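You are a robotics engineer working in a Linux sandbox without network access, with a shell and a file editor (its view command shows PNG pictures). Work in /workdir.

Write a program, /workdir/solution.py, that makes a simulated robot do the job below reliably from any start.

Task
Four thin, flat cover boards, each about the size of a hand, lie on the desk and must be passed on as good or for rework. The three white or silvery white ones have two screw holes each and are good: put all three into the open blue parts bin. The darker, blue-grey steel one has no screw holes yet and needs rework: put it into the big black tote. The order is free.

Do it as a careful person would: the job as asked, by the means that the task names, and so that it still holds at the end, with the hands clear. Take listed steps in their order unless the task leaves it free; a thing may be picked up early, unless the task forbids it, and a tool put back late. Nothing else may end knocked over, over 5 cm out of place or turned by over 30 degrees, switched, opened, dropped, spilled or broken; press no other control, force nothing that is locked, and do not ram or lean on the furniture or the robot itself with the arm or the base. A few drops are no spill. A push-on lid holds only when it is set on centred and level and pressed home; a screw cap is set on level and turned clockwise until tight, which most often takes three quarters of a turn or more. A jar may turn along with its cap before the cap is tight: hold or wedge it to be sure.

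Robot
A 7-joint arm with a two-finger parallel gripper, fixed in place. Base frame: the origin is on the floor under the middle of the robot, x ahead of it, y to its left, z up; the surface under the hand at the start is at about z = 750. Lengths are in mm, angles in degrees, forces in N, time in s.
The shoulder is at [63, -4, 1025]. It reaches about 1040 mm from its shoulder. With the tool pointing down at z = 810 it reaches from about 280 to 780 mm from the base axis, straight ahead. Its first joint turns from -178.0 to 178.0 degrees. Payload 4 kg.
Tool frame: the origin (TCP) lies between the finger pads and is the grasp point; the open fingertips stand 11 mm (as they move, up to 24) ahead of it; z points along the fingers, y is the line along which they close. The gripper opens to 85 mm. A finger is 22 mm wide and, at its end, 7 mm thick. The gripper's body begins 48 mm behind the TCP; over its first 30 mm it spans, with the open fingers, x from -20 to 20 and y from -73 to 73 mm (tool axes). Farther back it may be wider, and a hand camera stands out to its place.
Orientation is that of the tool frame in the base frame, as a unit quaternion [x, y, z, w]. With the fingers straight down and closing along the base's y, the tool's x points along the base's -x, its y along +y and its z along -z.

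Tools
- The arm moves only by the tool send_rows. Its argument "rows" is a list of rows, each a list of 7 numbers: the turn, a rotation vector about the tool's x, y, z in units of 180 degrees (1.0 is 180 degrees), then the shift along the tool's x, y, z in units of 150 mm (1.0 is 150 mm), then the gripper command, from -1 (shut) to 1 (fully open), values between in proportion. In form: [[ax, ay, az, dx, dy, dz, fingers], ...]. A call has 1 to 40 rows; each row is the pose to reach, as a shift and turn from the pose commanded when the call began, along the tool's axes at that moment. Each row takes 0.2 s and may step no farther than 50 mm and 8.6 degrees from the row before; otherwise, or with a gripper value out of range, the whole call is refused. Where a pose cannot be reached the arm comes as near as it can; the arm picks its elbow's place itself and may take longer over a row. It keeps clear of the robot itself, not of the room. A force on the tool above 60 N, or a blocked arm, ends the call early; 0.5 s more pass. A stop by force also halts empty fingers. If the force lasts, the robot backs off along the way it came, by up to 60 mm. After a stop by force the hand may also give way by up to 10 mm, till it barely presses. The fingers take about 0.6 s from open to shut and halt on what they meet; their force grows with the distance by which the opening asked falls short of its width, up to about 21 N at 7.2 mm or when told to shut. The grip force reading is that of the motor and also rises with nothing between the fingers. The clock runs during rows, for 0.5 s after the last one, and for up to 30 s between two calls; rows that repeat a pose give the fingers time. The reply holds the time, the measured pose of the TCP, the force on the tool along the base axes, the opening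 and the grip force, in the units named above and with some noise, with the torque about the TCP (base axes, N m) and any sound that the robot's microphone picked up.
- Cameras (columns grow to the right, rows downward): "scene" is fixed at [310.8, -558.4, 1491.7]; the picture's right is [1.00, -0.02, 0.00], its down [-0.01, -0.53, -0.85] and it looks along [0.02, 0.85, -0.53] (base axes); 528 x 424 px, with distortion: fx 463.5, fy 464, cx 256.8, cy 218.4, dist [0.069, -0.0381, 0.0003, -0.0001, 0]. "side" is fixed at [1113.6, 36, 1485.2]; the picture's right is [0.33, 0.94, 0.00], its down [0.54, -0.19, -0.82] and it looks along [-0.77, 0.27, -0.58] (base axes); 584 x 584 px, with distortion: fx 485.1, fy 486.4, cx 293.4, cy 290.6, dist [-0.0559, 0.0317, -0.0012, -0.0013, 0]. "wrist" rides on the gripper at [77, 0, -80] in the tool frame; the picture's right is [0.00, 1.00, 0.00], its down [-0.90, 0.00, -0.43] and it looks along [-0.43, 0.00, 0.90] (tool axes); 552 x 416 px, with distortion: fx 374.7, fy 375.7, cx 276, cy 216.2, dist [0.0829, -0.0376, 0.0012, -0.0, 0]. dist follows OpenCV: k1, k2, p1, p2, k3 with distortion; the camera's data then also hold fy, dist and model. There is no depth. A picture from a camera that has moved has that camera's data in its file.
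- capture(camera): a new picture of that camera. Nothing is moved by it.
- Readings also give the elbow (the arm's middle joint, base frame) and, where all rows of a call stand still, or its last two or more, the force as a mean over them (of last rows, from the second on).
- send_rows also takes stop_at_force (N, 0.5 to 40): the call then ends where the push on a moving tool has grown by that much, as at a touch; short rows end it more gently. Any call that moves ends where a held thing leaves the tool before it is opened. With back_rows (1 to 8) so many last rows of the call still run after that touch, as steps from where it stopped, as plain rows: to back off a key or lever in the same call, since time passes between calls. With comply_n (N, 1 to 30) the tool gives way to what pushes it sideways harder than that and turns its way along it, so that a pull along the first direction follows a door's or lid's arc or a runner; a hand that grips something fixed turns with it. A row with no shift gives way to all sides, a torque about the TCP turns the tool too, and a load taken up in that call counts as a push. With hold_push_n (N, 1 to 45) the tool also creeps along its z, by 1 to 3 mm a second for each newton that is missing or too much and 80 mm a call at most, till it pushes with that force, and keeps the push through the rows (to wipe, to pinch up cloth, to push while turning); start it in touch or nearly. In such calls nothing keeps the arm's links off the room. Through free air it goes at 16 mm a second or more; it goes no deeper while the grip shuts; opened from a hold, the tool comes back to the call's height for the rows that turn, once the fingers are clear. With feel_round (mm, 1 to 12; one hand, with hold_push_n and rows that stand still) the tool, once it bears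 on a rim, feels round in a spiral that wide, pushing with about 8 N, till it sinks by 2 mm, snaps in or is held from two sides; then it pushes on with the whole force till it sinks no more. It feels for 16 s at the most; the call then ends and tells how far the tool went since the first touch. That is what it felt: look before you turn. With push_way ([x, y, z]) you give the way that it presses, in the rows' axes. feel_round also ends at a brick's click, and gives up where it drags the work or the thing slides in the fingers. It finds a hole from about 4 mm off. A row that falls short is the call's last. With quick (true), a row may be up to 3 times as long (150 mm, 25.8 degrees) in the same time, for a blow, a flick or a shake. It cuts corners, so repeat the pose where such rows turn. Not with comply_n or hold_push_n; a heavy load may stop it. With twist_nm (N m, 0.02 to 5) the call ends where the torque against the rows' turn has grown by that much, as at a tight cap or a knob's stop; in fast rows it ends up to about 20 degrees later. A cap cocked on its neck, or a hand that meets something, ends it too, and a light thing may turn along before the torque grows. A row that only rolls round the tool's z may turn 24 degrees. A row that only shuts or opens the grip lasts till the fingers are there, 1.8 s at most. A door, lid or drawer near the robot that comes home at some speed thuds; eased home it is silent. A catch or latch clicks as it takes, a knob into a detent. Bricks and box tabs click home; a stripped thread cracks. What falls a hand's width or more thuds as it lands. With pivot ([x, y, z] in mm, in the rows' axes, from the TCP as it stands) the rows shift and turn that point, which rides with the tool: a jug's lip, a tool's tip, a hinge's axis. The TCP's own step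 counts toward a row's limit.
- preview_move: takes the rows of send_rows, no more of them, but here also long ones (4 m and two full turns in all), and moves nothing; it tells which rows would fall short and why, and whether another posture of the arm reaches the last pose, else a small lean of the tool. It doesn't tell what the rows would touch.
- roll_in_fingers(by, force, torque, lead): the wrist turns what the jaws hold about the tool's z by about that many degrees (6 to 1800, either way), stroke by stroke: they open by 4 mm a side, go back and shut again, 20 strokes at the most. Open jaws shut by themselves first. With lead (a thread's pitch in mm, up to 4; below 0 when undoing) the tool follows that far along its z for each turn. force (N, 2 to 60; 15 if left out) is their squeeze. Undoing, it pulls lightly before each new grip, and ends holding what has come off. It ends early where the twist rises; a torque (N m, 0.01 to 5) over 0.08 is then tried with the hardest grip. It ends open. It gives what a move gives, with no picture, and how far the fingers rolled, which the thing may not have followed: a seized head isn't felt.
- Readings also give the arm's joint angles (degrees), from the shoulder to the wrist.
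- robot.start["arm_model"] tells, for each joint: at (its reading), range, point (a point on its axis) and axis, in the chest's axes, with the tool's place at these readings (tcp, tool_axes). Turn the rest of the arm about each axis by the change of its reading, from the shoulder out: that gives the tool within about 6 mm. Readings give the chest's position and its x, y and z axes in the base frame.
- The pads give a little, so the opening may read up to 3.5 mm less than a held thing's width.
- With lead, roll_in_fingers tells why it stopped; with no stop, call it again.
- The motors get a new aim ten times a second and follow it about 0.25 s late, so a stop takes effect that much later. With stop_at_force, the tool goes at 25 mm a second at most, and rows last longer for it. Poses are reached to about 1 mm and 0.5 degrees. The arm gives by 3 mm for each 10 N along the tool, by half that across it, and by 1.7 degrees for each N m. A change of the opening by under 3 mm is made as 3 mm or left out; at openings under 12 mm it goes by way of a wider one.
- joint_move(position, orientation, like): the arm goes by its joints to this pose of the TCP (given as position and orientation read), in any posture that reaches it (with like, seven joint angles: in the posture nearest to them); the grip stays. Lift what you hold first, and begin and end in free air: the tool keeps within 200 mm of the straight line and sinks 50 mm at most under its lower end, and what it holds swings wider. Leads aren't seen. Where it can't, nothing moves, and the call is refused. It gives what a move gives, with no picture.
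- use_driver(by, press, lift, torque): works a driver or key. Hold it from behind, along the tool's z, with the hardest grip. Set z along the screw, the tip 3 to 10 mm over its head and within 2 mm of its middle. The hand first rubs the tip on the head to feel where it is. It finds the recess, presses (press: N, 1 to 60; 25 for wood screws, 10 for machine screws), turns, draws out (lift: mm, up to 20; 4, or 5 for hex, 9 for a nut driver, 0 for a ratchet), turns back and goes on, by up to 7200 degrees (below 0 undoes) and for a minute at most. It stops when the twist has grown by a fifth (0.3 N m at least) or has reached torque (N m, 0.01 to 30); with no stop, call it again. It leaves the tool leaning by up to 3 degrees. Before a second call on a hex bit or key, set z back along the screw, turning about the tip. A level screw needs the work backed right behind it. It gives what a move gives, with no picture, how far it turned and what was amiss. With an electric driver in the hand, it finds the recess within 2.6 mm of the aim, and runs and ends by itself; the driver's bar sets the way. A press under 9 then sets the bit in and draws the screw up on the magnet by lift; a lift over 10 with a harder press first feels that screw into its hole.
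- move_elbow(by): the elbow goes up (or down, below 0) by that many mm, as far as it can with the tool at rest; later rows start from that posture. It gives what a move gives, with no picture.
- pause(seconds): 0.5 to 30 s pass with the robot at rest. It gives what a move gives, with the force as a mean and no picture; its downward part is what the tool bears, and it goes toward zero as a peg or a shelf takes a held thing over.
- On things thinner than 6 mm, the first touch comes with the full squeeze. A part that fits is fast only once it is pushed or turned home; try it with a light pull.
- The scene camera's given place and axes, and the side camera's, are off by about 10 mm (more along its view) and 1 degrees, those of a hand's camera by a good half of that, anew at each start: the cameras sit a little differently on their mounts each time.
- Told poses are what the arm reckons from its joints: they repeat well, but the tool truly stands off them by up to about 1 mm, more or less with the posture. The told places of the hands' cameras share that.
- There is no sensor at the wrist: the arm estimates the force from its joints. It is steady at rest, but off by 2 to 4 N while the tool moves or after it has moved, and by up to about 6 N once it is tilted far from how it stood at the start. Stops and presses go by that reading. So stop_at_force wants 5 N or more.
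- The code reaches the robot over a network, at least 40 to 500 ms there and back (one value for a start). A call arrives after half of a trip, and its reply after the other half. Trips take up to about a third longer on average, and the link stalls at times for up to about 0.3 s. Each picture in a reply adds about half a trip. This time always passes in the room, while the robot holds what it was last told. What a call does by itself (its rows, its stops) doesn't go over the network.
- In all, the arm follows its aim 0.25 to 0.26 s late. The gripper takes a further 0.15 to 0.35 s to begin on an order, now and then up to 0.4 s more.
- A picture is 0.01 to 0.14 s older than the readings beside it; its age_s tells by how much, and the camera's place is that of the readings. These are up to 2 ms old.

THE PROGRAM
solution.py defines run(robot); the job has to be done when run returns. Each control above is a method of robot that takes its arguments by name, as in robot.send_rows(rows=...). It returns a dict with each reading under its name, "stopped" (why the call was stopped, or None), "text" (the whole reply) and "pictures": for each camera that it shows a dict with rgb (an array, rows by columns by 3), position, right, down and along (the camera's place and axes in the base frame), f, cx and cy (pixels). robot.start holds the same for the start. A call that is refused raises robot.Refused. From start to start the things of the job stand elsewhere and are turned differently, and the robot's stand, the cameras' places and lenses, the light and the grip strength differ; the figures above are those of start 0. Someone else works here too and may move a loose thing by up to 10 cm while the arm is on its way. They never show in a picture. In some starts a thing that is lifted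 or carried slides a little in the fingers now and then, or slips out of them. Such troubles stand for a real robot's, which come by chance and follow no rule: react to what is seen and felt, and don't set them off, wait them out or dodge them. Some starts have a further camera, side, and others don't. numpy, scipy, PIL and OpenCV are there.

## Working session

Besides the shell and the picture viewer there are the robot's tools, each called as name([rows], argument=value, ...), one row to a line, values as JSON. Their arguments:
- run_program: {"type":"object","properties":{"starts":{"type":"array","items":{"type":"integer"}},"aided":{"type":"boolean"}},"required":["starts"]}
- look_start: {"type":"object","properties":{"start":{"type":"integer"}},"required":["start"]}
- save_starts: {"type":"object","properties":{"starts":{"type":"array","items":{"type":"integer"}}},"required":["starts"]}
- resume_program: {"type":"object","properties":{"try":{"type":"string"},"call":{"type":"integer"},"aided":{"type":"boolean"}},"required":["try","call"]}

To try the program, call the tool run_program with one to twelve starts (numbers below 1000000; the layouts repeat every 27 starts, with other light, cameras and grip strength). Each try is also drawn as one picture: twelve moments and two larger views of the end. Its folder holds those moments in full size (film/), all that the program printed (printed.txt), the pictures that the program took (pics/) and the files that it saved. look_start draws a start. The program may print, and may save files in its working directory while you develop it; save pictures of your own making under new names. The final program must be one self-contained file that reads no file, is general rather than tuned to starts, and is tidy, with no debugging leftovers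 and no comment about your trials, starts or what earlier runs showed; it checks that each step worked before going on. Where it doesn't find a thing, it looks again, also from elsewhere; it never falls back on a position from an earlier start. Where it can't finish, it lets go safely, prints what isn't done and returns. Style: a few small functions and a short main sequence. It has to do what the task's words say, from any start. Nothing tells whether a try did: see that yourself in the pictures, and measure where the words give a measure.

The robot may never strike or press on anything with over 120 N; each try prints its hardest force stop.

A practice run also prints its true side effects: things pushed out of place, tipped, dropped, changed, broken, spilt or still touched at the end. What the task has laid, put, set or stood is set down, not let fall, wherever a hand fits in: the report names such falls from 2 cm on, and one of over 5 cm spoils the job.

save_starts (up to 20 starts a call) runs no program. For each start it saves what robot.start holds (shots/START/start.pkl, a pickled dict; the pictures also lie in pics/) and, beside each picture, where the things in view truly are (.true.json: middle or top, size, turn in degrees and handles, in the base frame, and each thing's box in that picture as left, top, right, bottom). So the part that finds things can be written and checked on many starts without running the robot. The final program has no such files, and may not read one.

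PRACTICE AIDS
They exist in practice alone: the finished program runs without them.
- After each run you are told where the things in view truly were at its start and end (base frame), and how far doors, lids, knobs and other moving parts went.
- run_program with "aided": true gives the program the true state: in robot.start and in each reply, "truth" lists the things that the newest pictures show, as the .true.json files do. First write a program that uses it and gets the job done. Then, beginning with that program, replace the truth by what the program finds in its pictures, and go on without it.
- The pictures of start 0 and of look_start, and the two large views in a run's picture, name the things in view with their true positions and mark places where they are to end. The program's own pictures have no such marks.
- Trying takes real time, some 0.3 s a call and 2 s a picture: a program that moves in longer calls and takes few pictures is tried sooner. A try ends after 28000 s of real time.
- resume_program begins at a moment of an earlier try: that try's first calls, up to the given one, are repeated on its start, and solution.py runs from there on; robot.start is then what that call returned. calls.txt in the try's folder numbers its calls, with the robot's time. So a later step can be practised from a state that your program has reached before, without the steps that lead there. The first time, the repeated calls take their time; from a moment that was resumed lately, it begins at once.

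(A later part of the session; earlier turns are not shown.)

```bash
cd /workdir && cat src/a_head.py src/b_see.py
```

```text
"""Sort four cover boards: those with screw holes go into the blue bin, the blank one into the black tote.

Places on the desk are complex numbers x + iy (base frame, mm). A hand pose is (x, y, z, yaw, lean):
yaw is the heading of the hand's camera side, and a positive lean tips the wrist towards that side.
"""
from contextlib import suppress
from dataclasses import dataclass, replace
from itertools import combinations, product

import cv2
import numpy as np
from numpy.linalg import norm
from scipy.optimize import least_squares
from scipy.spatial.transform import Rotation, Slerp

DESK, ABOVE = 750, 1060                 # the desk's top, and a level over all that stands on it
AXIS = 60 + 0j                          # where the arm's first joint stands
SHOULDER = np.array([60, 0, 1025])
UPPER_ARM, FOREARM, WRIST = 421, 314, 310
REACH = 729                             # from the shoulder to the wrist joint
CAMERA = np.array([77, 0, -80]), np.array([-.43, 0, .9])
PADS = np.array([[-9, -42.5, 10], [-9, 42.5, 10]])   # the open pads' innermost points in the hand's picture
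LENGTH, WIDTH, HOLE = 114, 70, 41.5     # a board, and its holes' distance from the middle
WIDE, OPEN, SHUT, NARROW = 85, 80, 58, 16


def turn(degrees):
    return np.exp(1j * np.radians(degrees))


def wrap(degrees, period=360):
    return (degrees + period / 2) % period - period / 2


def bearing(place):
    return np.angle(place - AXIS, deg=True)


def flat(points):
    return points[..., 0] + 1j * points[..., 1]


def solid(place, *more):
    return np.stack(np.broadcast_arrays(np.real(place), np.imag(place), *more), -1).astype(float)


def pose_at(place, z, yaw, lean=0):
    """A hand pose, with the yaw within half a turn of the arm's own direction."""
    return solid(place, z, bearing(place) + wrap(yaw - bearing(place)), lean)


def turns_of(poses):
    """The tool's orientation at each pose, tipped outward where the arm could not reach or bend so far."""
    poses = np.atleast_2d(poses)
    turns = Rotation.from_euler('ZYX', np.c_[poses[:, 3:], np.full(len(poses), 180)], degrees=True)
    hinge = solid(-1j * turn(bearing(flat(poses))), 0)
    for _ in range(6):
        fingers = turns.apply([0, 0, 1])
        wrist = poses[:, :3] - WRIST * fingers - SHOULDER
        span = norm(wrist, axis=1)
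        slope = np.arcsin(wrist[:, 2] / span) - np.arccos(((FOREARM ** 2 + span ** 2 - UPPER_ARM ** 2) / (2 * FOREARM * span)).clip(-1, 1))
        bend = np.arccos((solid(turn(bearing(flat(wrist) + AXIS)) * np.cos(slope), np.sin(slope)) * fingers).sum(1))
        excess = np.maximum((span - REACH) / WRIST, (bend - np.radians(110)) / 2).clip(0)
        if not excess.any():
            break
        turns = Rotation.from_rotvec(hinge * excess[:, None]) * turns
    return turns


def path_through(poses):
    """Closely spaced poses along a route; each leg swings round the arm's first joint."""
    poses = np.array(poses)
    angle = bearing(flat(poses))
    polar = np.c_[abs(flat(poses) - AXIS), angle, poses[:, 2:]]
    counts = np.ceil(abs(np.diff(poses, axis=0) / [15, 15, 15, 8, 4]).max(1)).astype(int)
    legs = np.vstack([polar[:1]] + [np.linspace(a, b, n + 1)[1:] for a, b, n in zip(polar, polar[1:], counts)])
    return solid(AXIS + legs[:, 0] * turn(legs[:, 1]), *legs[:, 2:].T)


def viewpoint(place, height, twist=0, lean=-25, z=DESK):
    """The pose from which the hand's camera looks at a place at level z from that height above it."""
    yaw = bearing(place) + twist
    offset, along = Rotation.from_euler('ZYX', [yaw, lean, 180], degrees=True).apply(np.array(CAMERA))
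    tcp = solid(place, z) + along * height / along[2] - offset
    return pose_at(flat(tcp), tcp[2], yaw, lean)


def at_level(pose, z):
    return np.r_[pose[:2], z, pose[3:]]


def backed(pose, distance):
    """The pose drawn back along the fingers."""
    return pose - np.r_[turns_of(pose).apply([0, 0, distance])[0], 0, 0]


def twist_of(pose):
    return abs(pose[3] - bearing(flat(pose)))


# ---------------------------------------------------------------- seeing

@dataclass
class View:
    """A picture, the camera that took it, and the pixels that no finger hides."""
    rgb: np.ndarray
    lens: tuple
    place: np.ndarray
    axes: np.ndarray
    free: np.ndarray

    @classmethod
    def of(cls, picture):
        lens = picture['f'], picture.get('fy', picture['f']), picture['cx'], picture['cy'], *picture.get('dist', [0] * 5)
        axes = np.array([picture['right'], picture['down'], picture['along']])
        return cls(picture['rgb'], lens, np.array(picture['position']), axes, np.ones(picture['rgb'].shape[:2], np.uint8))

    def pixels(self, points):
        fx, fy, cx, cy, k1, k2, p1, p2, k3 = self.lens
        local = (points - self.place) @ self.axes.T
        x, y = (np.clip(local[..., i] / local[..., 2].clip(1), -1, 1) for i in (0, 1))
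        r = x * x + y * y
        gain = 1 + r * (k1 + r * (k2 + r * k3))
        return np.stack([fx * (x * gain + 2 * p1 * x * y + p2 * (r + 2 * x * x)) + cx,
                         fy * (y * gain + 2 * p2 * x * y + p1 * (r + 2 * y * y)) + cy], -1)

    def laid(self, sheet, z):
        """The colours seen at a sheet's cells if it lies at height z, and which cells are in sight."""
        pixels = self.pixels(solid(sheet.places, z)).astype(np.float32)
        colours = cv2.remap(self.rgb.astype(np.float32), pixels, None, cv2.INTER_LINEAR, borderMode=cv2.BORDER_REPLICATE)
        return colours, cv2.remap(self.free, pixels, None, cv2.INTER_NEAREST) > 0

    @property
    def bright(self):
        """The brightness of the lightest large surface, which is the desk."""
        return np.percentile(self.rgb[self.free > 0], 90)

    @property
    def desk(self):
        """The colour of the bare desk."""
        colours = self.rgb[self.free > 0][::7]
        return np.median(colours[np.argsort(abs(colours.mean(1) - .88 * self.bright))[:len(colours) // 4]], 0) + 1

    def hide(self, points):
        cv2.fillConvexPoly(self.free, cv2.convexHull(self.pixels(points).astype(np.int32)), 0)

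    def moved(self, error):
        """The same view from a camera that is shifted (mm) and turned (degrees) on its mount."""
        axes = Rotation.from_rotvec(error[3:], degrees=True).as_matrix() @ self.axes
        return replace(self, place=self.place + error[:3] @ self.axes, axes=axes)


class Sheet:
    """A square grid of places, on which patterns of sample points are matched against maps."""

    def __init__(self, middle, radius, cell):
        ticks = np.arange(-radius, radius, cell)
        self.cell, self.places = cell, middle + ticks + 1j * ticks[:, None]

    def read(self, values, places):
        cells = (np.asarray(places) - self.places[0, 0]) / self.cell
        where = solid(cells.reshape(-1, cells.shape[-1] if cells.ndim else 1)).astype(np.float32)
        return cv2.remap(values.astype(np.float32), where, None, cv2.INTER_LINEAR).reshape(cells.shape)

    def scan(self, pattern, yaws):
        """For each cell, the best score of a pattern there, and the yaw that gives it."""
        scores = np.zeros((len(yaws), *self.places.shape), np.float32)
        for score, yaw in zip(scores, yaws):
            for values, points, weight in pattern(yaw):
                kernel = kernel_of(points * turn(yaw) / self.cell)
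                score += weight * cv2.filter2D(values, -1, kernel, borderType=cv2.BORDER_CONSTANT)
        return scores.max(0), np.asarray(yaws)[scores.argmax(0)]

    def settle(self, layers, place, yaw, shift, swing):
        """Move a pattern to where it fits best nearby; return its place, yaw and score."""
        steps = np.array(list(product(np.linspace(-1, 1, 9), repeat=3)))
        for scale in (1, .3, .1):
            places, yaws = place + flat(steps) * shift * scale, yaw + steps[:, 2] * swing * scale
            scores = sum(weight * self.read(values, places[:, None] + points.ravel() * turn(yaws)[:, None]).mean(1)
                         for values, points, weight in layers) - 1e-4 * norm(steps, axis=1)
            place, yaw = places[scores.argmax()], yaws[scores.argmax()]
        return place, yaw, scores.max()


def outline(length, width, count=16):
    """Points along a rectangle's sides: the two long ones, then the two ends."""
    t = np.linspace(-.46, .46, count)
    return np.array([t * length + .5j * width, t * length - .5j * width, t * width * 1j + length / 2, t * width * 1j - length / 2])


def patch(length, width, count=7):
    t = np.linspace(-.5, .5, count)
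    return (t * length + 1j * width * t[:, None]).ravel()


def kernel_of(offsets):
    """A filter kernel that takes the mean over those offsets (in cells)."""
    cells = np.round(solid(offsets.ravel())).astype(int)
    half = abs(cells).max()
    kernel = np.zeros((2 * half + 1, 2 * half + 1), np.float32)
    np.add.at(kernel, (cells[:, 1] + half, cells[:, 0] + half), 1 / len(cells))
    return kernel


def blur(values, sigma):
    return cv2.GaussianBlur(values, (0, 0), sigma)


def spread(values, cells):
    return cv2.dilate(values.astype(np.float32), np.ones((cells, cells), np.uint8))


class Edges:
    """The straight, sharp edges of a picture, laid on a sheet at one height."""

    def __init__(self, view, sheet, z):
        self.sheet, self.maps = sheet, {}
        self.colours, seen = view.laid(sheet, z)
        self.seen = spread(~seen, 5) == 0
        self.grain = max(.9, .9 * (view.place[2] - z) / view.lens[0] / sheet.cell)
        logs = np.log(self.colours + 20)
        shade = blur(np.dstack([logs.mean(2), 1.5 * (logs[..., 2] - logs[..., 0])]), self.grain)
        self.gy, self.gx = np.gradient(shade, axis=(0, 1)) * self.seen[..., None]
        self.strength = np.sqrt((self.gx ** 2 + self.gy ** 2).sum(2))
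        self.bright, self.desk = view.bright, view.desk
        noise = np.percentile(self.strength[self.seen], 30) if self.seen.any() else 1
        self.scale = .55 * spread(self.strength, 2 * round(2 * self.grain) + 1) + .5 * noise + 1e-4

    def along(self, yaw):
        """How clearly, from 0 to 1, an edge runs through each cell in that direction."""
        yaw = 3 * round(yaw / 3) % 180
        if yaw not in self.maps:
            way = turn(yaw)
            line = kernel_of(np.linspace(-9, 9, 40) * way / self.sheet.cell)
            step = cv2.filter2D(self.gy * np.float32(way.real) - self.gx * np.float32(way.imag), -1, line)
            step = cv2.magnitude(*cv2.split(step))
            self.maps[yaw] = np.where(self.seen, (step - blur(step, 3 * self.grain)).clip(0) / self.scale, np.float32(.15))
        return self.maps[yaw]

    def rectangle(self, yaw):
        """The layers that score a board's outline."""
        sides = outline(LENGTH, WIDTH)
        return [(blur(spread(self.along(yaw + 90 * i), 3), .7), sides[2 * i:2 * i + 2], .5) for i in (0, 1)]

    def spots(self, place, yaw):
        """Depth and place of the darkest small spot at each of a board's hole places that is in sight."""
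        grey, size = blur(self.colours.mean(2), .7), 2 * round(5 / self.sheet.cell) + 1
        depth = 1 - grey / cv2.morphologyEx(grey, cv2.MORPH_CLOSE, np.ones((size, size), np.uint8)).clip(1)
        spots = []
        for expected in place + np.array([HOLE, -HOLE]) * turn(yaw):
            near = abs(self.sheet.places - expected) < 7
            if near.any() and self.seen[near].all():
                weights = (depth[near] - .4 * depth[near].max()).clip(0) + 1e-9
                spots.append((depth[near].max(), np.average(self.sheet.places[near], weights=weights)))
        return spots

    def marks(self, place, yaw):
        """How clearly each side of a board shows, for the sides that are in sight."""
        marks, slips = [], np.linspace(-2.5, 2.5, 11)[:, None]
        for side, across in zip(outline(LENGTH, WIDTH, 24), (1j, 1j, 1, 1)):
            side = side[self.sheet.read(self.seen, place + side * turn(yaw)) > .99]
            if len(side) > 7:
                values = self.sheet.read(self.along(yaw + 90 * (across == 1)), place + (side + slips * across) * turn(yaw))
                marks.append(np.median(values, axis=1).max())
        return np.array(marks)

    def board(self, place, yaw, shift=4, swing=3):
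        """The best guess at a board near that place and yaw; its score tells whether it is one."""
        place, yaw, _ = self.sheet.settle(self.rectangle(yaw), place, yaw, shift, swing)
        marks, spots = self.marks(place, yaw), self.spots(place, yaw)
        inside = place + patch(LENGTH - 20, WIDTH - 20, 11) * turn(yaw)
        colour = np.array([np.median(self.sheet.read(self.colours[..., i], inside)) for i in range(3)])
        light = colour.min() > .5 * self.bright
        smooth = np.percentile(self.sheet.read(self.strength, inside), 75) < .04
        score = np.prod(marks.clip(.05)) ** (1 / len(marks)) if len(marks) > 1 and spots and light and smooth else 0
        holes = np.array([spot for depth, spot in spots if depth > .11])
        if len(holes) == 2 and abs(abs(holes[0] - holes[1]) - 2 * HOLE) < 5:
            return Board(holes.mean(), yaw + wrap(np.angle(holes[0] - holes[1], deg=True) - yaw), True, 1.4 * score, holes)
        good = bool(spots) and np.mean([depth for depth, _ in spots]) > .09
        red, _, blue = np.log((colour + 1) / self.desk)
        return Board(place, yaw, good, score, None, len(marks) == 4 and len(spots) == 2 and not good, 3 * red - 2 * blue)


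@dataclass
class Board:
    place: complex
    yaw: float
    good: bool
    score: float
    holes: np.ndarray = None
    whole: bool = True
    pallor: float = 0       # above zero if lighter and less blue than the desk


def measure(view, board, z, shift, swing):
    """The board as the view shows it at level z, within `shift` and `swing` of where it is thought to lie."""
    return Edges(view, Sheet(board.place, 80 + shift, 1), z).board(board.place, board.yaw, shift, swing)


def find_boards(view):
    """All boards that lie flat in the picture."""
    height = view.place[2] - DESK
    sheet = Sheet(flat(view.place - view.axes[2] * height / view.axes[2, 2]), min(.9 * height, 400), np.clip(height / 220, 1, 2))
    edges = Edges(view, sheet, DESK + 4)
    scores, yaws = sheet.scan(edges.rectangle, np.arange(0, 180, 3.))
    scores *= blur(edges.colours.min(2), 10 / sheet.cell) > .4 * edges.bright
    guesses, boards = [], []
    while len(guesses) < 20 and scores.max() > .3:
        peak = np.unravel_index(scores.argmax(), scores.shape)
        guesses.append(edges.board(sheet.places[peak], yaws[peak]))
        scores[abs(sheet.places - sheet.places[peak]) < (50 if guesses[-1].score > .65 else 12)] = 0
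    for board in sorted(guesses, key=lambda board: -board.score):
        if board.whole and board.score > (.6 if board.good else .53) and all(abs(board.place - other.place) > 55 for other in boards):
            boards.append(board)
    return boards


def pad_misfit(shots):
    """How far the pads stand in the picture from where a given mount error would put them.

    The shots are views with the hand open, each with the pads' places; the pads alone are dark in all of them.
    """
    view, pads = shots[0]
    dark = np.max([view.rgb.mean(2) / view.bright for view, _ in shots], 0) < .35
    told, edges = view.pixels(pads).astype(int), []
    for (column, row), inward in zip(told, (1, -1)):
        found = np.flatnonzero(dark[row - 50:row + 50].sum(0) > 6)
        edges.append(inward * (inward * found[abs(found - column) < 40] + .5).max(initial=-1e4))
    clear = (abs(edges - told[:, 0]) < 37) & (len(shots) > 2)
    return lambda error: (view.moved(error).pixels(pads)[:, 0] - edges)[clear]


def mount_error(sightings, pads):
    """How the hand's camera is off its told place, from the finger pads and from screw holes seen in several pictures."""
    def on_desk(error):
        views = [view.moved(error) for view, _, _ in sightings]
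        rays = [directions @ view.axes for view, (_, directions, _) in zip(views, sightings)]
        return np.array([flat(view.place + ray * (DESK + 5 - view.place[2]) / ray[:, 2:]) for view, ray in zip(views, rays)])

    def misfit(error):
        holes = on_desk(error)
        gaps = np.array([holes[i] - holes[j, ::order] for i, j, order in pairs]).ravel()
        return np.r_[gaps.real, gaps.imag, abs(holes[:, 0] - holes[:, 1]) - 2 * HOLE, pads(error), error[:3] / 8, error[3:]]

    if not sightings:
        return np.zeros(6)
    told = on_desk(np.zeros(6))
    pairs = [(i, j, order) for i, j in combinations(range(len(told)), 2) for order in (1, -1)
             if sightings[i][2] == sightings[j][2] and abs(told[i] - told[j, ::order]).max() < 24]
    return least_squares(misfit, np.zeros(6), loss='soft_l1', f_scale=.7).x


def blue(rgb):
    return (rgb[..., 2] > 1.6 * rgb[..., 0] + 12) & (rgb[..., 2] > rgb[..., 1])


def purple(rgb):
    return np.minimum(rgb[..., 0], rgb[..., 2]) > 1.25 * rgb[..., 1] + 6


def black(rgb):
    return rgb.max(-1) < 75


def rim(colour, z, length, width):
    return [(colour, z, outline(length - 10, width - 10), .5), (colour, z, outline(length + 10, width + 10), -.5),
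            (colour, z, outline(length - 30, width - 30), .5), (colour, z, outline(length + 30, width + 30), -.5)]


LOOKS = {   # colour, height, points in the thing's own axes, weight
    'bin': rim(blue, DESK + 85, 250, 190),
    'tote': rim(black, DESK + 168, 336, 252),
    'monitor': [(blue, DESK + 85, patch(20, 600, 12) + 15, 1), (blue, DESK + 85, patch(20, 600, 12) - 15, -1)],
    'drill': [(purple, DESK + 193, patch(78, 46) - 24, .5), (purple, DESK + 193, outline(125, 68) - 14, -.5),
              (black, DESK + 193, patch(44, 22) + 82, .3), (black, DESK + 193, outline(44, 56)[:2] + 88, -.2),
              (purple, DESK + 55, patch(80, 54), .2)],
}


def locate(name, views, sheet, allowed=True):
    """Place, yaw and score of a thing: its colours must show at its points in all the views that see them."""
    maps = {}
    for colour, z in {layer[:2] for layer in LOOKS[name]}:
        laid = [view.laid(sheet, z) for view in views]
        share = sum(colour(rgb) & seen for rgb, seen in laid) / (sum(seen for _, seen in laid) + .2)
        maps[colour, z] = blur((share ** 2).astype(np.float32), .7)
    layers = [(maps[colour, z], points, weight) for colour, z, points, weight in LOOKS[name]]
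    scores, yaws = sheet.scan(lambda yaw: layers, np.arange(0, 360, 4.))
    peak = np.unravel_index((scores * allowed * (abs(abs(sheet.places - AXIS) - 650) < 250)).argmax(), scores.shape)
    return sheet.settle(layers, sheet.places[peak], yaws[peak], 2 * sheet.cell, 4)


INSPECT = {     # level looked at, camera's height over it, the hand's lean, fewest looks, score of a clear sight
    'drill': (DESK + 170, 310, -30, 2, .4), 'bin': (DESK, 490, -35, 1, .45), 'tote': (DESK, 560, -35, 1, .45),
}


def find_monitor(views, bin_spot, sheet):
    """The monitor's face, which is as blue as the bin."""
    views = [replace(view, free=view.free.copy()) for view in views]
    corners = bin_spot[0] + patch(270, 210, 2) * turn(bin_spot[1])
    for view in views:
        if abs(flat(view.place) - bin_spot[0]) < 550:
            view.hide(np.vstack([solid(corners, DESK), solid(corners, DESK + 95)]))
    *spot, score = locate('monitor', views, sheet)
    return {'monitor': spot} if score > .2 else {}


def wrist_view(picture, state):
    view = View.of(picture)
    tool, half = Rotation.from_quat(state['orientation']), state['grip_width'] / 2
    for side in (1, -1):
        finger = [(x, side * (half + y), z) for x, y, z in product((-14, 14), (-4, 12), (20, -10))]
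        finger += [(x, side * (half + y), -25) for x, y in product((-24, 24), (-4, 40))]
        view.hide(tool.apply(finger) + state['position'])
    view.free[:9] = 0
    return view


class Eyes:
    """The hand's camera, which calibrates itself on the fingers and the screw holes that it sees."""

    def __init__(self, arm):
        self.arm, self.error, self.touches = arm, np.zeros(6), 0
        self.told, self.shots, self.sightings = [], [], []

    @property
    def views(self):
        return [view.moved(self.error) for view in self.told]

    def look(self):
        self.told.append(wrist_view(self.arm.robot.capture(camera='wrist')['pictures']['wrist'], self.arm.state))
        if not self.shots or self.arm.state['grip_width'] > WIDE - 1 and len(self.shots) < 10:
            self.shots.append((self.told[-1], self.arm.position + self.arm.orientation.apply(PADS)))
        return self.told[-1].moved(self.error)

    def learn(self, boards):
        """Take in the holes of the newest picture; they are matched with those seen since a board was last touched."""
        view = self.told[-1].moved(self.error)
        self.sightings += [(self.told[-1], (solid(board.holes, DESK + 4) - view.place) @ view.axes.T, self.touches)
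                           for board in boards if board.holes is not None]
        self.error = mount_error(self.sightings, pad_misfit(self.shots))

    def track(self, board, shift, swing):
        """A fresh, close measurement of a board that should lie where it was last seen."""
        self.learn([measure(self.look(), board, DESK + 4, shift, swing)])
        return measure(self.told[-1].moved(self.error), board, DESK + 4, shift, swing)
```

```bash
cd /workdir && cat src/c_arm.py src/d_plan.py src/e_job.py
```

```text
class Arm:
    """Sends paths to the robot and keeps its last readings."""

    def __init__(self, robot):
        self.robot, self.state, self.opening = robot, robot.start, WIDE
        place, wound = flat(self.position), self.state['joint angles'][6]
        yaw = np.angle(flat(self.orientation.apply([1, 0, 0])), deg=True)
        self.pose = solid(place, self.position[2], yaw - 360 * round((yaw - bearing(place) - wound) / 360), 0)

    @property
    def position(self):
        return np.array(self.state['position'])

    @property
    def orientation(self):
        return Rotation.from_quat(self.state['orientation'])

    @property
    def askew(self):
        """Whether the elbow has swung so far aside that the first joint may run into its end."""
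        return abs(self.state['joint angles'][2]) > 45

    def straighten(self):
        """Draw the hand in, high over the desk, and go by the joints into the posture with the elbow up."""
        ahead = bearing(flat(self.pose))
        pose = pose_at(AXIS + 380 * turn(ahead), ABOVE + 90, self.pose[3])
        self.follow([at_level(self.pose, pose[2]), pose])
        for twist in (0, (pose[3] - ahead).clip(-160, 160)):
            pose[3] = ahead + twist
            with suppress(self.robot.Refused):
                self.state = self.robot.joint_move(position=pose[:3].tolist(), orientation=turns_of(pose).as_quat()[0].tolist(),
                                                   like=[ahead, 10, 0, 75, 0, 95, twist])
                self.pose = pose
                break

    def follow(self, route, step=35, rest=1, **guard):
        """Go through the poses in rows of at most `step` mm; tell whether nothing stopped the arm."""
        path = path_through([self.pose, *route])
        path = path[1:] if len(path) > 1 else path
        places = np.vstack([self.position, path[:, :3]])
        turns = Rotation.concatenate([Rotation.from_quat([self.state['orientation']]), turns_of(path)])
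        spans = np.maximum(norm(np.diff(places, axis=0), axis=1) / step, (turns[:-1].inv() * turns[1:]).magnitude() / .13)
        marks = np.r_[0, np.cumsum(spans + 1e-6)]
        times = np.r_[np.linspace(0, marks[-1], int(marks[-1]) + 2)[1:], [marks[-1]] * rest]
        places, turns = np.transpose([np.interp(times, marks, column) for column in places.T]), Slerp(marks, turns)(times)
        for part in np.array_split(np.arange(len(times)), -(-len(times) // 40)):
            back = self.orientation.inv()
            rows = np.c_[(back * turns[part]).as_rotvec() / np.pi, back.apply(places[part] - self.position) / 150,
                         np.full(len(part), self.opening / 42.5 - 1)]
            self.state = self.robot.send_rows(rows=rows.tolist(), **guard)
            if self.state['stopped'] or norm(self.position - places[part[-1]]) > 10:
                miss = norm(path[:, :3] - self.position, axis=1) + 100 * (turns_of(path) * self.orientation.inv()).magnitude()
                self.pose = np.r_[self.position, path[miss.argmin(), 3:]]
                return False
        self.pose = path[-1]
        return True


# ---------------------------------------------------------------- planning

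def walls(length, width, height, thick):
    return [box for side in (.5, -.5) for box in ((side * (length - thick), thick, width, 0, height),
                                                  (side * (width - thick) * 1j, length, thick, 0, height))]


SHAPES = {  # boxes: middle in the thing's own axes, length, width, bottom and top over the desk
    'bin': walls(250, 190, 90, 6),
    'tote': walls(336, 252, 170, 12),
    'monitor': [(30, 60, 1400, 60, 520)],
    'drill': [(3, 110, 78, 0, 64), (-3, 86, 44, 60, 170), (-21, 134, 58, 163, 238), (77, 66, 48, 168, 218), (126, 40, 14, 186, 200)],
}
BOARD = [(0, LENGTH, WIDTH, -20, 20)]
OFFSETS = 32, -32, 40, -40, 20, -20     # where along a board it may be gripped
HOLDERS = {True: ('bin', 90, 4), False: ('tote', 170, 7)}   # name, rim and floor over the desk


def boxes_of(shape, place, yaw):
    return [(place + middle * turn(yaw), turn(-yaw), np.array([length, width, top - bottom]) / 2, DESK + (top + bottom) / 2)
            for middle, length, width, bottom, top in shape]


def gaps(boxes, points):
    """The distance from each point to the nearest box; below zero inside one."""
    nearest = np.full(points.shape[:-1], 500.)
    for middle, unturn, half, level in boxes:
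        beyond = abs(solid((flat(points) - middle) * unturn, points[..., 2] - level)) - half
        nearest = np.minimum(nearest, norm(beyond.clip(0), axis=-1) + beyond.max(-1).clip(max=0))
    return nearest


def hand(opening, offset=None):
    """Balls (x, y, z, radius in the tool's axes) that cover the hand, and a held board even if it swings down."""
    balls = [(0, 0, -z, 42) for z in range(100, 280, 35)] + [(0, 0, -WRIST, 62), (-38, 0, -92, 28), (80, 0, -92, 30)]
    for side in (1, -1):
        balls += [(0, side * (opening / 2 + 6), z, 14) for z in (4, -14)]
        balls += [(x, side * (opening / 2 + 17), z, 16) for x in (-8, 8) for z in (-35, -55)]
        balls += [(0, side * 48, -78, 20), (0, side * 15, -72, 30), (52, side * 25, -150, 29)]
        if offset is not None:
            for x in (offset - 45, offset, offset + 45):
                balls += [(x, side * 22, 14, 16), (.65 * x, side * 22, 14 + .76 * x * np.sign(offset), 16)]
    return np.array(balls, float)


class Scene:
    """What stands on the desk, and where the desk is bare."""

    def __init__(self, things, views):
        self.things = things
        self.boxes = [box for name in things for box in boxes_of(SHAPES[name], *things[name])]
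        self.holders = boxes_of([(0, 250, 190, -20, 20)], *things['bin']) + boxes_of([(0, 336, 252, -20, 20)], *things['tote'])
        self.sheet = Sheet((things['bin'][0] + things['tote'][0]) / 2, 700, 3)
        laid = [(view.laid(self.sheet, DESK), view.bright) for view in views]
        light = sum((rgb.min(2) > .62 * bright) & seen for (rgb, seen), bright in laid)
        self.bare = light > .35 * sum(seen for (_, seen), _ in laid)
        top = (self.bare | (gaps(self.holders, solid(self.sheet.places, DESK)) < 0)).astype(np.uint8)
        top = cv2.morphologyEx(top, cv2.MORPH_CLOSE, cv2.getStructuringElement(cv2.MORPH_ELLIPSE, (41, 41)))
        self.inland = cv2.distanceTransform(top, cv2.DIST_L2, 5) * self.sheet.cell
        self.offsets = {good: [offset for offset in OFFSETS if berth(self, good, offset)[1] > 8] or OFFSETS[:1] for good in HOLDERS}

    def room(self, path, balls):
        """The hand's clearance at each pose of a path."""
        points = path[:, None, :3] + balls[:, :3] @ turns_of(path).as_matrix().transpose(0, 2, 1)
        return (gaps(self.boxes, points) - balls[:, 3]).min(1)

    def on_desk(self, place):
        return self.sheet.read(self.inland, place) > 5 and gaps(self.holders, solid(place, DESK)) > 0

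    def clutter(self, places):
        return 1 - self.sheet.read(self.bare, places).mean()


@dataclass
class Grip:
    """A way to take a board across its width, `offset` short of its middle so that a slip only tilts it."""
    board: Board
    flip: int
    offset: int
    opening: int
    merit: float = 0

    def pose(self, z):
        yaw = self.board.yaw + self.flip
        return pose_at(self.board.place - self.offset * turn(yaw), z, yaw)


def berth(scene, good, offset, twist=0):
    """The pose that lays a held board in its holder with the most room, and that room."""
    name, _, floor = HOLDERS[good]
    place, yaw = scene.things[name]
    options = []
    for flip, shift in product((0, 180) if good else (90, 270), (0, 12, -12, 24, -24, 30, -30)):
        pose = pose_at(place + (shift - offset) * turn(yaw + flip), DESK + floor + 16, yaw + flip)
        room = scene.room(path_through([pose, at_level(pose, ABOVE)]), hand(OPEN, offset)).min()
        cost = abs(shift) / 4 + abs(pose[3] - bearing(flat(pose)) - twist) / 40 + 100 * (twist_of(pose) > 160)
        options.append((min(room, 25) - cost, room, pose))
    return max(options, key=lambda option: option[0])[:0:-1]


def comfort(scene, pose, opening, others):
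    """How well an upright hand fits at a pose on the desk among the other boards; None if it doesn't."""
    tips = flat(pose) + (patch(22, 7, 4) + np.array([[1j], [-1j]]) * (opening / 2 + 3.5)) * turn(pose[3])
    gap = gaps([box for other in others for box in boxes_of(BOARD, other.place, other.yaw)], solid(tips, DESK)).min()
    if twist_of(pose) > 160 or not 300 < abs(flat(pose) - AXIS) < REACH - 5 or gap < 3:
        return None
    room = scene.room(path_through([pose, at_level(pose, ABOVE)]), hand(opening)).min()
    return min(room, 35) + 2 * min(gap, 8) - twist_of(pose) / 30 - 25 * scene.clutter(tips) if room > 14 else None


def best_grip(scene, board, boards, failed=()):
    """The grip on a board with the most room around an upright hand, or None."""
    others, grips = [other for other in boards if other is not board], []
    for flip, offset, opening in product((0, 180), scene.offsets[board.good], (OPEN, OPEN - 3)):
        grip = Grip(board, flip, offset, opening)
        pose = grip.pose(DESK + 13)
        fit, misses = comfort(scene, pose, opening, others), sum(abs(place - flat(pose)) < 15 for place in failed)
        if fit is not None and misses < 2:
            grip.merit = fit - abs(abs(offset) - 32) - 8 * (offset < 0) - 3 * (OPEN - opening) - 25 * misses
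            grips.append(grip)
    return max(grips, key=lambda grip: grip.merit, default=None)


def best_trestle(scene, grip, others):
    """The pose that lays a held board on another one with the fingers just beside that, or None."""
    start, options = grip.pose(DESK), []
    for under, side in product(others, range(0, 360, 90)):
        place = under.place + ((WIDTH if side % 180 else LENGTH) / 2 + 18) * turn(under.yaw + side)
        pose = pose_at(place, DESK + 21, under.yaw + side + 180 * (grip.offset > 0))
        body = place + (grip.offset + patch(LENGTH, WIDTH)) * turn(pose[3])
        fit = comfort(scene, pose, OPEN, others)
        if fit is not None and under.good and gaps(scene.boxes, solid(body, DESK + 8)).min() > 10:
            brink = (60 - scene.sheet.read(scene.inland, body).min()).clip(0)
            options.append((fit - abs(place - flat(start)) / 15 - abs(pose[3] - start[3]) / 12 - 60 * scene.clutter(body) - brink / 2, pose))
    return max(options, key=lambda option: option[0])[1] if options else None


def best_shift(scene, board, boards, failed):
    """Short slides over bare desk after which the board can be gripped, the best first."""
    others = [other for other in boards if other is not board]
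    boxes = scene.boxes + [box for other in others for box in boxes_of(BOARD, other.place, other.yaw)]
    body = board.place + patch(LENGTH, WIDTH, 9) * turn(board.yaw)
    options = []
    for distance, heading in product((30, 60, 90, 130), range(0, 360, 20)):
        shift = distance * turn(heading)
        trail = body + shift * np.linspace(0, 1, 7)[:, None]
        gap = gaps(boxes, solid(trail, DESK + 2)).min(1)
        inland = scene.sheet.read(scene.inland, trail.mean(1))
        if inland.min() < min(inland[0] - 3, 60) or gap[-1] < 5:
            continue
        grip = best_grip(scene, replace(board, place=board.place + shift), others, failed)
        if grip:
            rubbing = max(min(gap[0], 4) - gap.min(), 0)
            options.append((grip.merit - distance / 8 - 6 * rubbing - 150 * scene.clutter(trail[2:]), shift))
    return [shift for _, shift in sorted(options, key=lambda option: -option[0])]


def best_slide(scene, board, shift):
    """The way in, the way out and the room of a hand that presses on the board and shifts it."""
    options = []
    for yaw, lean, offset in product(range(0, 360, 30), (0, 15, -15, 30, -30), (0, 25, -25)):
        tip = pose_at(board.place + offset * turn(board.yaw), DESK + 5, yaw, lean)
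        start = backed(tip, 24)
        end = pose_at(flat(start) + shift, start[2], yaw, lean)
        if max(twist_of(start), twist_of(end)) < 150:
            ways = [[pose, backed(pose, 170), at_level(backed(pose, 170), ABOVE)] for pose in (start, end)]
            room = scene.room(path_through(ways[0][::-1] + ways[1]), hand(NARROW)).min()
            options.append((min(room, 40) - abs(lean) / 4 - abs(offset) / 4 - twist_of(start) / 25, *ways, room))
    return max(options, key=lambda option: option[0])[1:]


def best_route(scene, start, goal, offset=None):
    """Up, across and down with room to spare; a held board stays low and well inside the desk's edge."""
    balls, options = hand(OPEN, offset), []
    asides = [0] if offset is None else [0, *(size * turn(heading) for size in (70, 140) for heading in range(0, 360, 45))]
    for level, aside in product(range(DESK + 70, ABOVE + 61, 45), asides):
        rise = at_level(start, max(start[2], level)) + solid(aside, 0, 0, 0)
        route = [at_level(start, start[2] + 30)] * bool(aside) + [rise, at_level(goal, max(goal[2], level)), goal]
        path = path_through([start, *route])
        room = scene.room(path, balls)
        cost = len(path) + ((40 - room).clip(0) ** 2).sum() / 60
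        if offset is not None:
            height = path[:, 2] - DESK
            inland = scene.sheet.read(scene.inland, flat(path) + offset * turn(path[:, 3]))
            cost += (height / 200 + (50 + .35 * height - inland).clip(0) / 10).sum()
        if room.min() > min(room[0], room[-1], 10) - 2:
            options.append((cost, route))
    return min(options, key=lambda option: option[0])[1] if options else None


# ---------------------------------------------------------------- the job

class Job:
    """The steps of the job; each one tells whether it worked."""

    def __init__(self, robot):
        self.arm = Arm(robot)
        self.eyes = Eyes(self.arm)
        self.scene, self.held = None, None
        self.left = {True: 3, False: 1}
        self.expected, self.failed = [], []
        self.steel, self.fallen = 0j, False

    def travel(self, goal, step=38):
        """Go to a pose round all known things; take up again if the arm falls short on the way."""
        offset = self.held.offset if self.held else None
        for _ in range(4):
            if self.arm.askew and not self.held and self.arm.pose[2] > ABOVE - 20:
                self.arm.straighten()
            route = best_route(self.scene, self.arm.pose, goal, offset) if self.scene else [goal]
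            if route and self.arm.follow(route, step):
                return True
            if not route or self.arm.state['stopped']:
                break
        return False

    def look_from(self, pose):
        """The boards on the desk that show from that pose."""
        self.arm.opening = WIDE
        if self.scene and self.scene.room(pose[None], hand(WIDE)).min() < 20:
            return []
        self.travel(pose)
        boards = [board for board in find_boards(self.eyes.look()) if not self.scene or self.scene.on_desk(board.place)]
        self.eyes.learn(boards)
        return boards

    def discover(self):
        """Sweep the part of the desk that the fixed camera faces, and find the bin, the tote and the drill."""
        fixed = View.of(self.arm.robot.capture(camera='scene')['pictures']['scene'])
        ahead = bearing(flat(fixed.place + fixed.axes[2] * (DESK - fixed.place[2]) / fixed.axes[2, 2]))
        wide, things = Sheet(AXIS + 400 * turn(ahead), 800, 6), {}
        allowed = {name: abs(wrap(bearing(wide.places) - ahead)) < 80 for name in INSPECT}
        for sweep in ((20, -8, -36), (-64, -22, 6, 34), (48, -50)):
            for swing in sweep:
                self.look_from(viewpoint(AXIS + 600 * turn(ahead + swing), 470, lean=-35))
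            for name in [name for name in INSPECT if name not in things]:
                guess = locate(name, [fixed] + self.eyes.views, wide, allowed[name])
                things.update(self.inspect(name, guess, 0))
                allowed[name] &= abs(wide.places - guess[0]) > 30
            if len(things) == len(INSPECT):
                break
        return things

    def survey(self):
        """Map the desk; a second survey looks again at the things that are already known."""
        self.travel(at_level(self.arm.pose, max(self.arm.pose[2], ABOVE)))
        first = len(self.eyes.told)
        things = {name: self.scene.things[name] for name in INSPECT if name in self.scene.things} if self.scene else self.discover()
        if 'bin' not in things or 'tote' not in things:
            return False
        for name in things if self.scene else ():
            things.update(self.inspect(name, (*things[name], 1), first))
        middle = .6 * things['bin'][0] + .4 * things['tote'][0]
        self.expected = [board.place for board in self.look_from(viewpoint(middle - 60 * turn(bearing(middle)), 470, 120, -10))]
        views = self.eyes.views
        things = {name: locate(name, views[first:], Sheet(place, 260, 3))[:2] for name, (place, _) in things.items()}
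        things.update(find_monitor(views, things['bin'], Sheet(middle, 600, 5)))
        self.scene = Scene(things, views)
        return True

    def inspect(self, name, guess, first):
        """Look at a thing from above, and from other sides until it shows clearly."""
        place, _, score = guess
        z, height, lean, least, clear = INSPECT[name]
        for count, twist in enumerate((0, 50, -50), 1):
            if score < .15:
                break
            self.look_from(viewpoint(place, height, twist, lean, z))
            place, yaw, score = locate(name, self.eyes.views[first:], Sheet(place, 300, 4))
            if count >= least and score > clear:
                return {name: (place, yaw)}
        return {name: (place, yaw)} if score > .7 * clear else {}

    def search(self):
        """The boards that lie on the desk; while some are missing it is looked over from several places."""
        ends = self.scene.things['bin'][0], self.scene.things['tote'][0]
        middle = .6 * ends[0] + .4 * ends[1]
        looks = [(np.mean(self.expected) if self.expected else middle, 0)]
        if any(self.left.values()):
            spots = [ends[0] + share * (ends[1] - ends[0]) - 90 * turn(bearing(middle)) for share in (.4, .15, .65, 0)]
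            looks += [(place, twist) for twist in (0, 100, -100) for place in self.expected + spots]
        for place, twist in looks:
            boards = self.look_from(viewpoint(place, 430, twist))
            if any(self.misses(board) < 6 for board in boards):
                unseen = [place for place in self.expected if all(abs(place - board.place) > 105 for board in boards)]
                self.expected = [board.place for board in boards] + unseen[:max(sum(self.left.values()) - len(boards), 0)]
                return boards
        return []

    def misses(self, board):
        return sum(abs(place - board.place) < 48 for place in self.failed)

    def lower(self, z, force, slack):
        """Sink until the hand bears on something; feel again, harder, if that comes more than `slack` above z."""
        for limit in (force, force + 3, force + 7):
            holding = self.holding()
            self.arm.follow([at_level(self.arm.pose, z - 7)], step=4, stop_at_force=limit)
            if self.arm.position[2] < z + slack or holding and not self.holding():
                break
        return self.arm.position[2] - z

    def holding(self):
        return abs(self.arm.state['grip_width'] - WIDTH) < 3.5

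    def set_fingers(self, opening, rise=0):
        self.arm.opening = opening
        self.arm.follow([at_level(self.arm.pose, self.arm.position[2] + rise)], rest=4)

    def withdraw(self, level=ABOVE):
        """Lift the empty hand, gently while it is near what it has left."""
        self.held = None
        if self.arm.pose[2] < DESK + 60:
            self.arm.follow([at_level(self.arm.pose, self.arm.pose[2] + 25)], step=10, rest=0)
        self.travel(at_level(self.arm.pose, max(self.arm.pose[2], level)))

    def pick(self, grip):
        """Come down on a board, checking twice that it still lies there, and shut the fingers on it."""
        self.arm.opening = grip.opening
        for height, shift, swing in ((170, 10, 5), (38, 4, 2)):
            pose = grip.pose(DESK + height)
            if not (self.travel(pose) if height > 100 else self.arm.follow([pose], step=20)):
                return False
            seen = self.eyes.track(grip.board, shift, swing)
            if height < 100 and not grip.board.good:
                seen.good = False
            if seen.score < (.55 if seen.good != grip.board.good else .28):
                return False
            grip.board = seen
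        self.eyes.touches += 1
        self.arm.follow([grip.pose(DESK + 30)], step=5)
        return self.pinch(grip)

    def pinch(self, grip):
        """Sink the open fingers to the desk, shut them and lift the board a little."""
        if self.lower(DESK + 13, 6, 1.8) > 8:
            return False
        self.set_fingers(SHUT, rise=1.5)
        if not self.holding():
            self.set_fingers(grip.opening, rise=2)
            return False
        self.held = grip
        self.arm.follow([at_level(self.arm.pose, DESK + 45)], step=10, rest=0)
        return True

    def deepen(self, grip, others):
        """The thin board sits only in the very fingertips: rest it on another board and take it again, deeper."""
        pose = best_trestle(self.scene, grip, others)
        if pose is not None and self.holding() and self.put(pose, DESK + 46):
            self.pinch(grip)

    def tip_over(self, pose):
        """A board that has swung down stands on its end; draw the hand back over that end so that it lies down."""
        way, z = np.sign(self.held.offset) * solid(turn(pose[3]), 0, 0, 0), self.arm.position[2]
        arc = [at_level(pose + ahead * way, z + rise) for ahead, rise in ((0, 8), (35, 8), (35, 0), (5, -6), (-20, -22))]
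        self.arm.follow([*arc, at_level(pose, pose[2] + 25)], step=4, stop_at_force=25)

    def put(self, pose, clear):
        """Carry the held board over a pose and lay it down there; tell whether it is down."""
        if self.travel(at_level(pose, clear), step=30) and self.holding():
            self.arm.follow([at_level(pose, pose[2] + 25)], step=5, rest=0, stop_at_force=12)
            if self.holding() and 70 < self.arm.position[2] - pose[2] < 115:
                self.tip_over(pose)
            if self.holding():
                self.lower(pose[2], 7, 14)
            if self.arm.position[2] < pose[2] + 28 or not self.holding():
                self.set_fingers(OPEN - 2)
                return True
        return False

    def lies_there(self, pose, offset):
        """Rise from a board that has been let go at a pose, and see whether it lies there."""
        board, z = Board(flat(pose) + offset * turn(pose[3]), pose[3], True, 0), min(self.arm.position[2] - pose[2], 10) + pose[2] - 12
        self.withdraw(DESK + 230)
        view = self.eyes.look()
        return any(measure(view, board, z, shift, 6).score > .35 for shift in (5, 12, 30))

    def lay_back(self):
        """Lay the held board where it came from, or else on whatever is under the hand."""
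        if not self.put(self.held.pose(DESK + 16), DESK + 100) and self.holding():
            self.lower(DESK + 16, 7, ABOVE)
            self.set_fingers(OPEN - 2)
        self.withdraw()

    def face_down(self, board, boards):
        """Whether a board without holes is a good one that has turned over in a fall."""
        if not self.fallen or abs(board.place - self.steel) < 20 and self.left[False]:
            return False
        return not self.left[False] or board.pallor > .05 or any(abs(other.place - self.steel) < 20 for other in boards if not other.good)

    def deliver(self, grip, good, others):
        """Take a board to its holder. If it can't go in it is laid back; if it slips out it is looked for."""
        if not self.pick(grip):
            self.failed.append(flat(grip.pose(DESK)))
            return self.withdraw()
        good = good or grip.board.good
        self.expected = [place for place in self.expected if abs(place - grip.board.place) > 30]
        if not good:
            self.deepen(grip, others)
        pose, _ = berth(self.scene, good, grip.offset, self.arm.pose[3] - bearing(flat(self.arm.pose)))
        if self.holding() and self.put(pose, DESK + HOLDERS[good][1] + 60) and self.lies_there(pose, grip.offset):
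            self.left[good] = max(self.left[good] - 1, 0)
            self.failed.clear()
        elif self.holding():
            self.lay_back()
            self.expected.append(grip.board.place)
            self.survey()
        else:
            self.fallen |= good
            self.expected.append(flat(self.arm.pose))
        self.withdraw()

    def slide(self, board, boards):
        """Press on a board that can't be gripped where it lies and slide it to where it can."""
        for shift in best_shift(self.scene, board, boards, self.failed)[:4]:
            way_in, way_out, room = best_slide(self.scene, board, shift)
            if room > 10:
                break
        else:
            return False
        self.arm.opening = NARROW
        self.eyes.touches += 1
        hover = at_level(way_in[0], way_in[0][2] + 22)
        if self.travel(way_in[2]) and self.arm.follow([way_in[1], hover], step=15) and self.lower(way_in[0][2], 6, 9) < 16:
            press = dict(hold_push_n=9, push_way=self.arm.orientation.inv().apply([0, 0, -1]).tolist())
            self.arm.follow([self.arm.pose], rest=4, **press)
            if self.arm.follow([at_level(way_out[0], self.arm.position[2])], step=6, **press):
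                self.expected = [place + shift * (abs(place - board.place) < 30) for place in self.expected]
        way = min(way_in, way_out, key=lambda way: norm(way[0][:3] - self.arm.position))
        self.arm.follow([at_level(self.arm.pose, self.arm.pose[2] + 12), *way[1:]], step=20)
        return True

    def handle(self, boards):
        """Deliver the board that is easiest to grip, the steel one first; if none can be gripped, slide one free."""
        if not self.fallen:
            self.steel = next((board.place for board in boards if not board.good), self.steel)
        open_boards = [board for board in boards if self.misses(board) < 6]
        if len(boards) == 2:    # the last good board stays as a rest for the steel one
            open_boards = [board for board in open_boards if not board.good] or open_boards
        grips = [grip for board in open_boards if self.misses(board) < 3 and (grip := best_grip(self.scene, board, boards, self.failed))]
        if grips:
            grip = max(grips, key=lambda grip: grip.merit - 20 * grip.board.good)
            others = [board for board in boards if board is not grip.board]
            return self.deliver(grip, not grip.board.good and self.face_down(grip.board, others), others)
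        board = min(open_boards, key=self.misses)
        self.failed += [board.place] * (1 if self.slide(board, boards) else 3)

    def sort(self):
        """Handle boards until none shows on the desk."""
        for _ in range(24):
            boards = self.search()
            if not boards:
                break
            self.handle(boards)


def run(robot):
    job = Job(robot)
    try:
        if job.survey():
            job.sort()
    except robot.Refused as refusal:
        print('The robot refused a move:', refusal)
        if job.holding():
            job.lay_back()
    for good, count in job.left.items():
        if count:
            print(f'Not done: {count} board(s) not seen into the {HOLDERS[good][0]}.')
```

```bash
cd /workdir && cat src/z_dev.py ov.py sub.py build.sh; python ov.py 020_start141 11 12 13 14 15 17 18 20
```

```text
# DEV
import pickle as _pk, time as _tm, traceback as _tb
_LOG = []; _RUN = run
def _f(x):
    if isinstance(x, Grip): return f'grip({_f(x.board)} f{x.flip} o{x.offset} w{x.opening} m{x.merit:.0f})'
    if isinstance(x, Board): return f"{'sw'[bool(x.good)]}({x.place.real:.0f},{x.place.imag:.0f},{x.yaw:.0f} s{x.score:.2f})"
    if isinstance(x, (complex, np.complexfloating)): return f'({x.real:.0f},{x.imag:.0f})'
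    if isinstance(x, (float, np.floating)): return f'{x:.2f}' if abs(x) < 2 else f'{x:.1f}' if abs(x) < 30 else f'{x:.0f}'
    if isinstance(x, dict): return ' '.join(f'{k}{_f(v)}' for k, v in x.items())
    if isinstance(x, (list, tuple, np.ndarray)): return '[' + ' '.join(_f(v) for v in x) + ']'
    return str(x)
_OUT = []
def _say(*a): _OUT.append(' '.join(x if isinstance(x, str) else _f(x) for x in a))
def _wrap(owner, name, show):
    old = getattr(owner, name) if owner else globals()[name]
    def new(*a, **k):
        r = old(*a, **k); show(r, *a, **k); return r
    setattr(owner, name, new) if owner else globals().__setitem__(name, new)
_EV = []
def _follow(r, arm, route, step=35, rest=1, **g):
    s = arm.state; err = np.degrees((turns_of(arm.pose) * arm.orientation.inv()).magnitude()[0])
    _say('   go', len(route), route[-1], '->', s['position'], s['force'], s['grip_width'], s['gripper_force'], s['clock'], (s['stopped'] or '')[:70])
    if not r and not g or 'left the tool' in (s['stopped'] or '') or err > 3:
        _say('   TEXT', s['joint angles'], [l for l in s['text'].split('\n') if 'row' in l])
        _EV.append(('LOST' if 'left the tool' in (s['stopped'] or '') else 'STOP' if s['stopped'] else 'short' if not r else 'turn') + _f(s['position']))
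_wrap(Arm, 'follow', _follow)
_wrap(Job, 'look_from', lambda r, j, p: _say('look', len(j.eyes.told) - 1, r, j.eyes.error))
_wrap(Job, 'inspect', lambda r, j, n, g, f: _say('inspect', n, g, r))
_wrap(None, 'locate', lambda r, n, *a: _say('  locate', n, r))
_wrap(Job, 'survey', lambda r, j: (_say('survey', r, j.scene.things if j.scene else None), _EV.append('survey' if r else 'NOSURVEY')))
_wrap(Eyes, 'track', lambda r, e, b, s, w: _say('track', len(e.told) - 1, b, '->', r, e.error))
_wrap(Job, 'pick', lambda r, j, g: (_say('pick', r, g), _EV.append(('pick' if r else 'MISS') + 'sw'[bool(g.board.good)])))
_wrap(Job, 'put', lambda r, j, p, c: (_say('put', r, p, j.arm.position), _EV.append(f'put{j.arm.position[2] - p[2]:.0f}' if r else 'NOPUT')))
_wrap(None, 'measure', lambda r, v, b, z, s, w: z != DESK + 4 and (_say('check', len(_LOG) - 1, b, z, '->', r), _EV.append(f'c{r.score:.2f}')))
_wrap(Job, 'face_down', lambda r, j, b, bs: (_say('face_down', r, b.pallor, j.steel), r and _EV.append('FACEDOWN')))
_wrap(Arm, 'straighten', lambda r, a: (_say('straighten', a.state['joint angles']), _EV.append('straight')))
_wrap(Job, 'tip_over', lambda r, j, p: _EV.append('TIP'))
_wrap(None, 'best_trestle', lambda r, *a: (_say('trestle', r), _EV.append('NOTRESTLE' if r is None else 'trestle')))
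_wrap(Job, 'slide', lambda r, j, b, bs: (_say('slide', r, b), _EV.append('slide' if r else 'NOSLIDE')))
_wrap(None, 'best_slide', lambda r, s, b, sh: _say('  best_slide', sh, r[0][0], r[2]))
_wrap(None, 'berth', lambda r, *a: _say('  berth', r))
_wrap(Eyes, 'look', lambda r, e: _LOG.append((e.told[-1], e.error, e.arm.state)))
_JOB = []
_wrap(Job, '__init__', lambda r, j, robot: _JOB.append(j))
def run(robot):
    t0 = _tm.process_time()
    try:
        _RUN(robot)
    except Exception:
        print(_tb.format_exc()[-500:])
    finally:
        print(' '.join(_EV)[:420], f'cpu{_tm.process_time() - t0:.0f}')
        open('trace.txt', 'w').write('\n'.join(_OUT))
        _pk.dump(([(vars(v), e, s) for v, e, s in _LOG], _JOB[0].scene and _JOB[0].scene.things), open('views.pkl', 'wb'))
import sys,pickle,re,numpy as np,cv2
from final import *
from mont import montage
def load(run):
    L,things=pickle.load(open(f'runs/{run}/views.pkl','rb'))
    return [(View(**v),e,s) for v,e,s in L],things
def draw(view,place,yaw,col,im,z=DESK+4):
    c=place+np.array([57+35j,-57+35j,-57-35j,57-35j])*turn(yaw)
    pts=np.concatenate([np.linspace(a,b,10) for a,b in zip(c,np.roll(c,-1))])
    cv2.polylines(im,[np.round(view.pixels(solid(pts,z))*8).astype(np.int32)],True,col,1,cv2.LINE_AA,3)
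if __name__=='__main__':
    run=sys.argv[1]; V,_=load(run); tr=open(f'runs/{run}/trace.txt').read().split('\n'); ims=[]
    for k in map(int,sys.argv[2:]):
        v,e,s=V[k]; v=v.moved(V[min(k+1,len(V)-1)][1]); im=v.rgb[...,::-1].copy()
        for l in tr:
            if re.match(rf'(track|look) {k} ',l):
                for m in re.findall(r'[sw]\((-?\d+),(-?\d+),(-?\d+) s',l.split('->')[-1]):
                    draw(v,complex(int(m[0]),int(m[1])),int(m[2]),(0,0,255),im)
        cv2.putText(im,str(k),(5,20),0,.6,(0,0,255)); ims.append(im)
    cv2.imwrite('v/ov.png',montage(ims,min(3,len(ims))))
def sub(path, a, b, n=1):
    s=open(path).read(); assert s.count(a)>=1, (path,a); open(path,'w').write(s.replace(a,b) if n==0 else s.replace(a,b,n))
H,B,C,D,J,Z='src/a_head.py','src/b_see.py','src/c_arm.py','src/d_plan.py','src/e_job.py','src/z_dev.py'
#!/bin/bash
cd /workdir; cat src/a_head.py src/b_see.py src/c_arm.py src/d_plan.py src/e_job.py > final.py
if [ "$1" = final ]; then cp final.py solution.py; else cat final.py src/z_dev.py > solution.py; fi
python -c "import solution" && wc -l final.py
```

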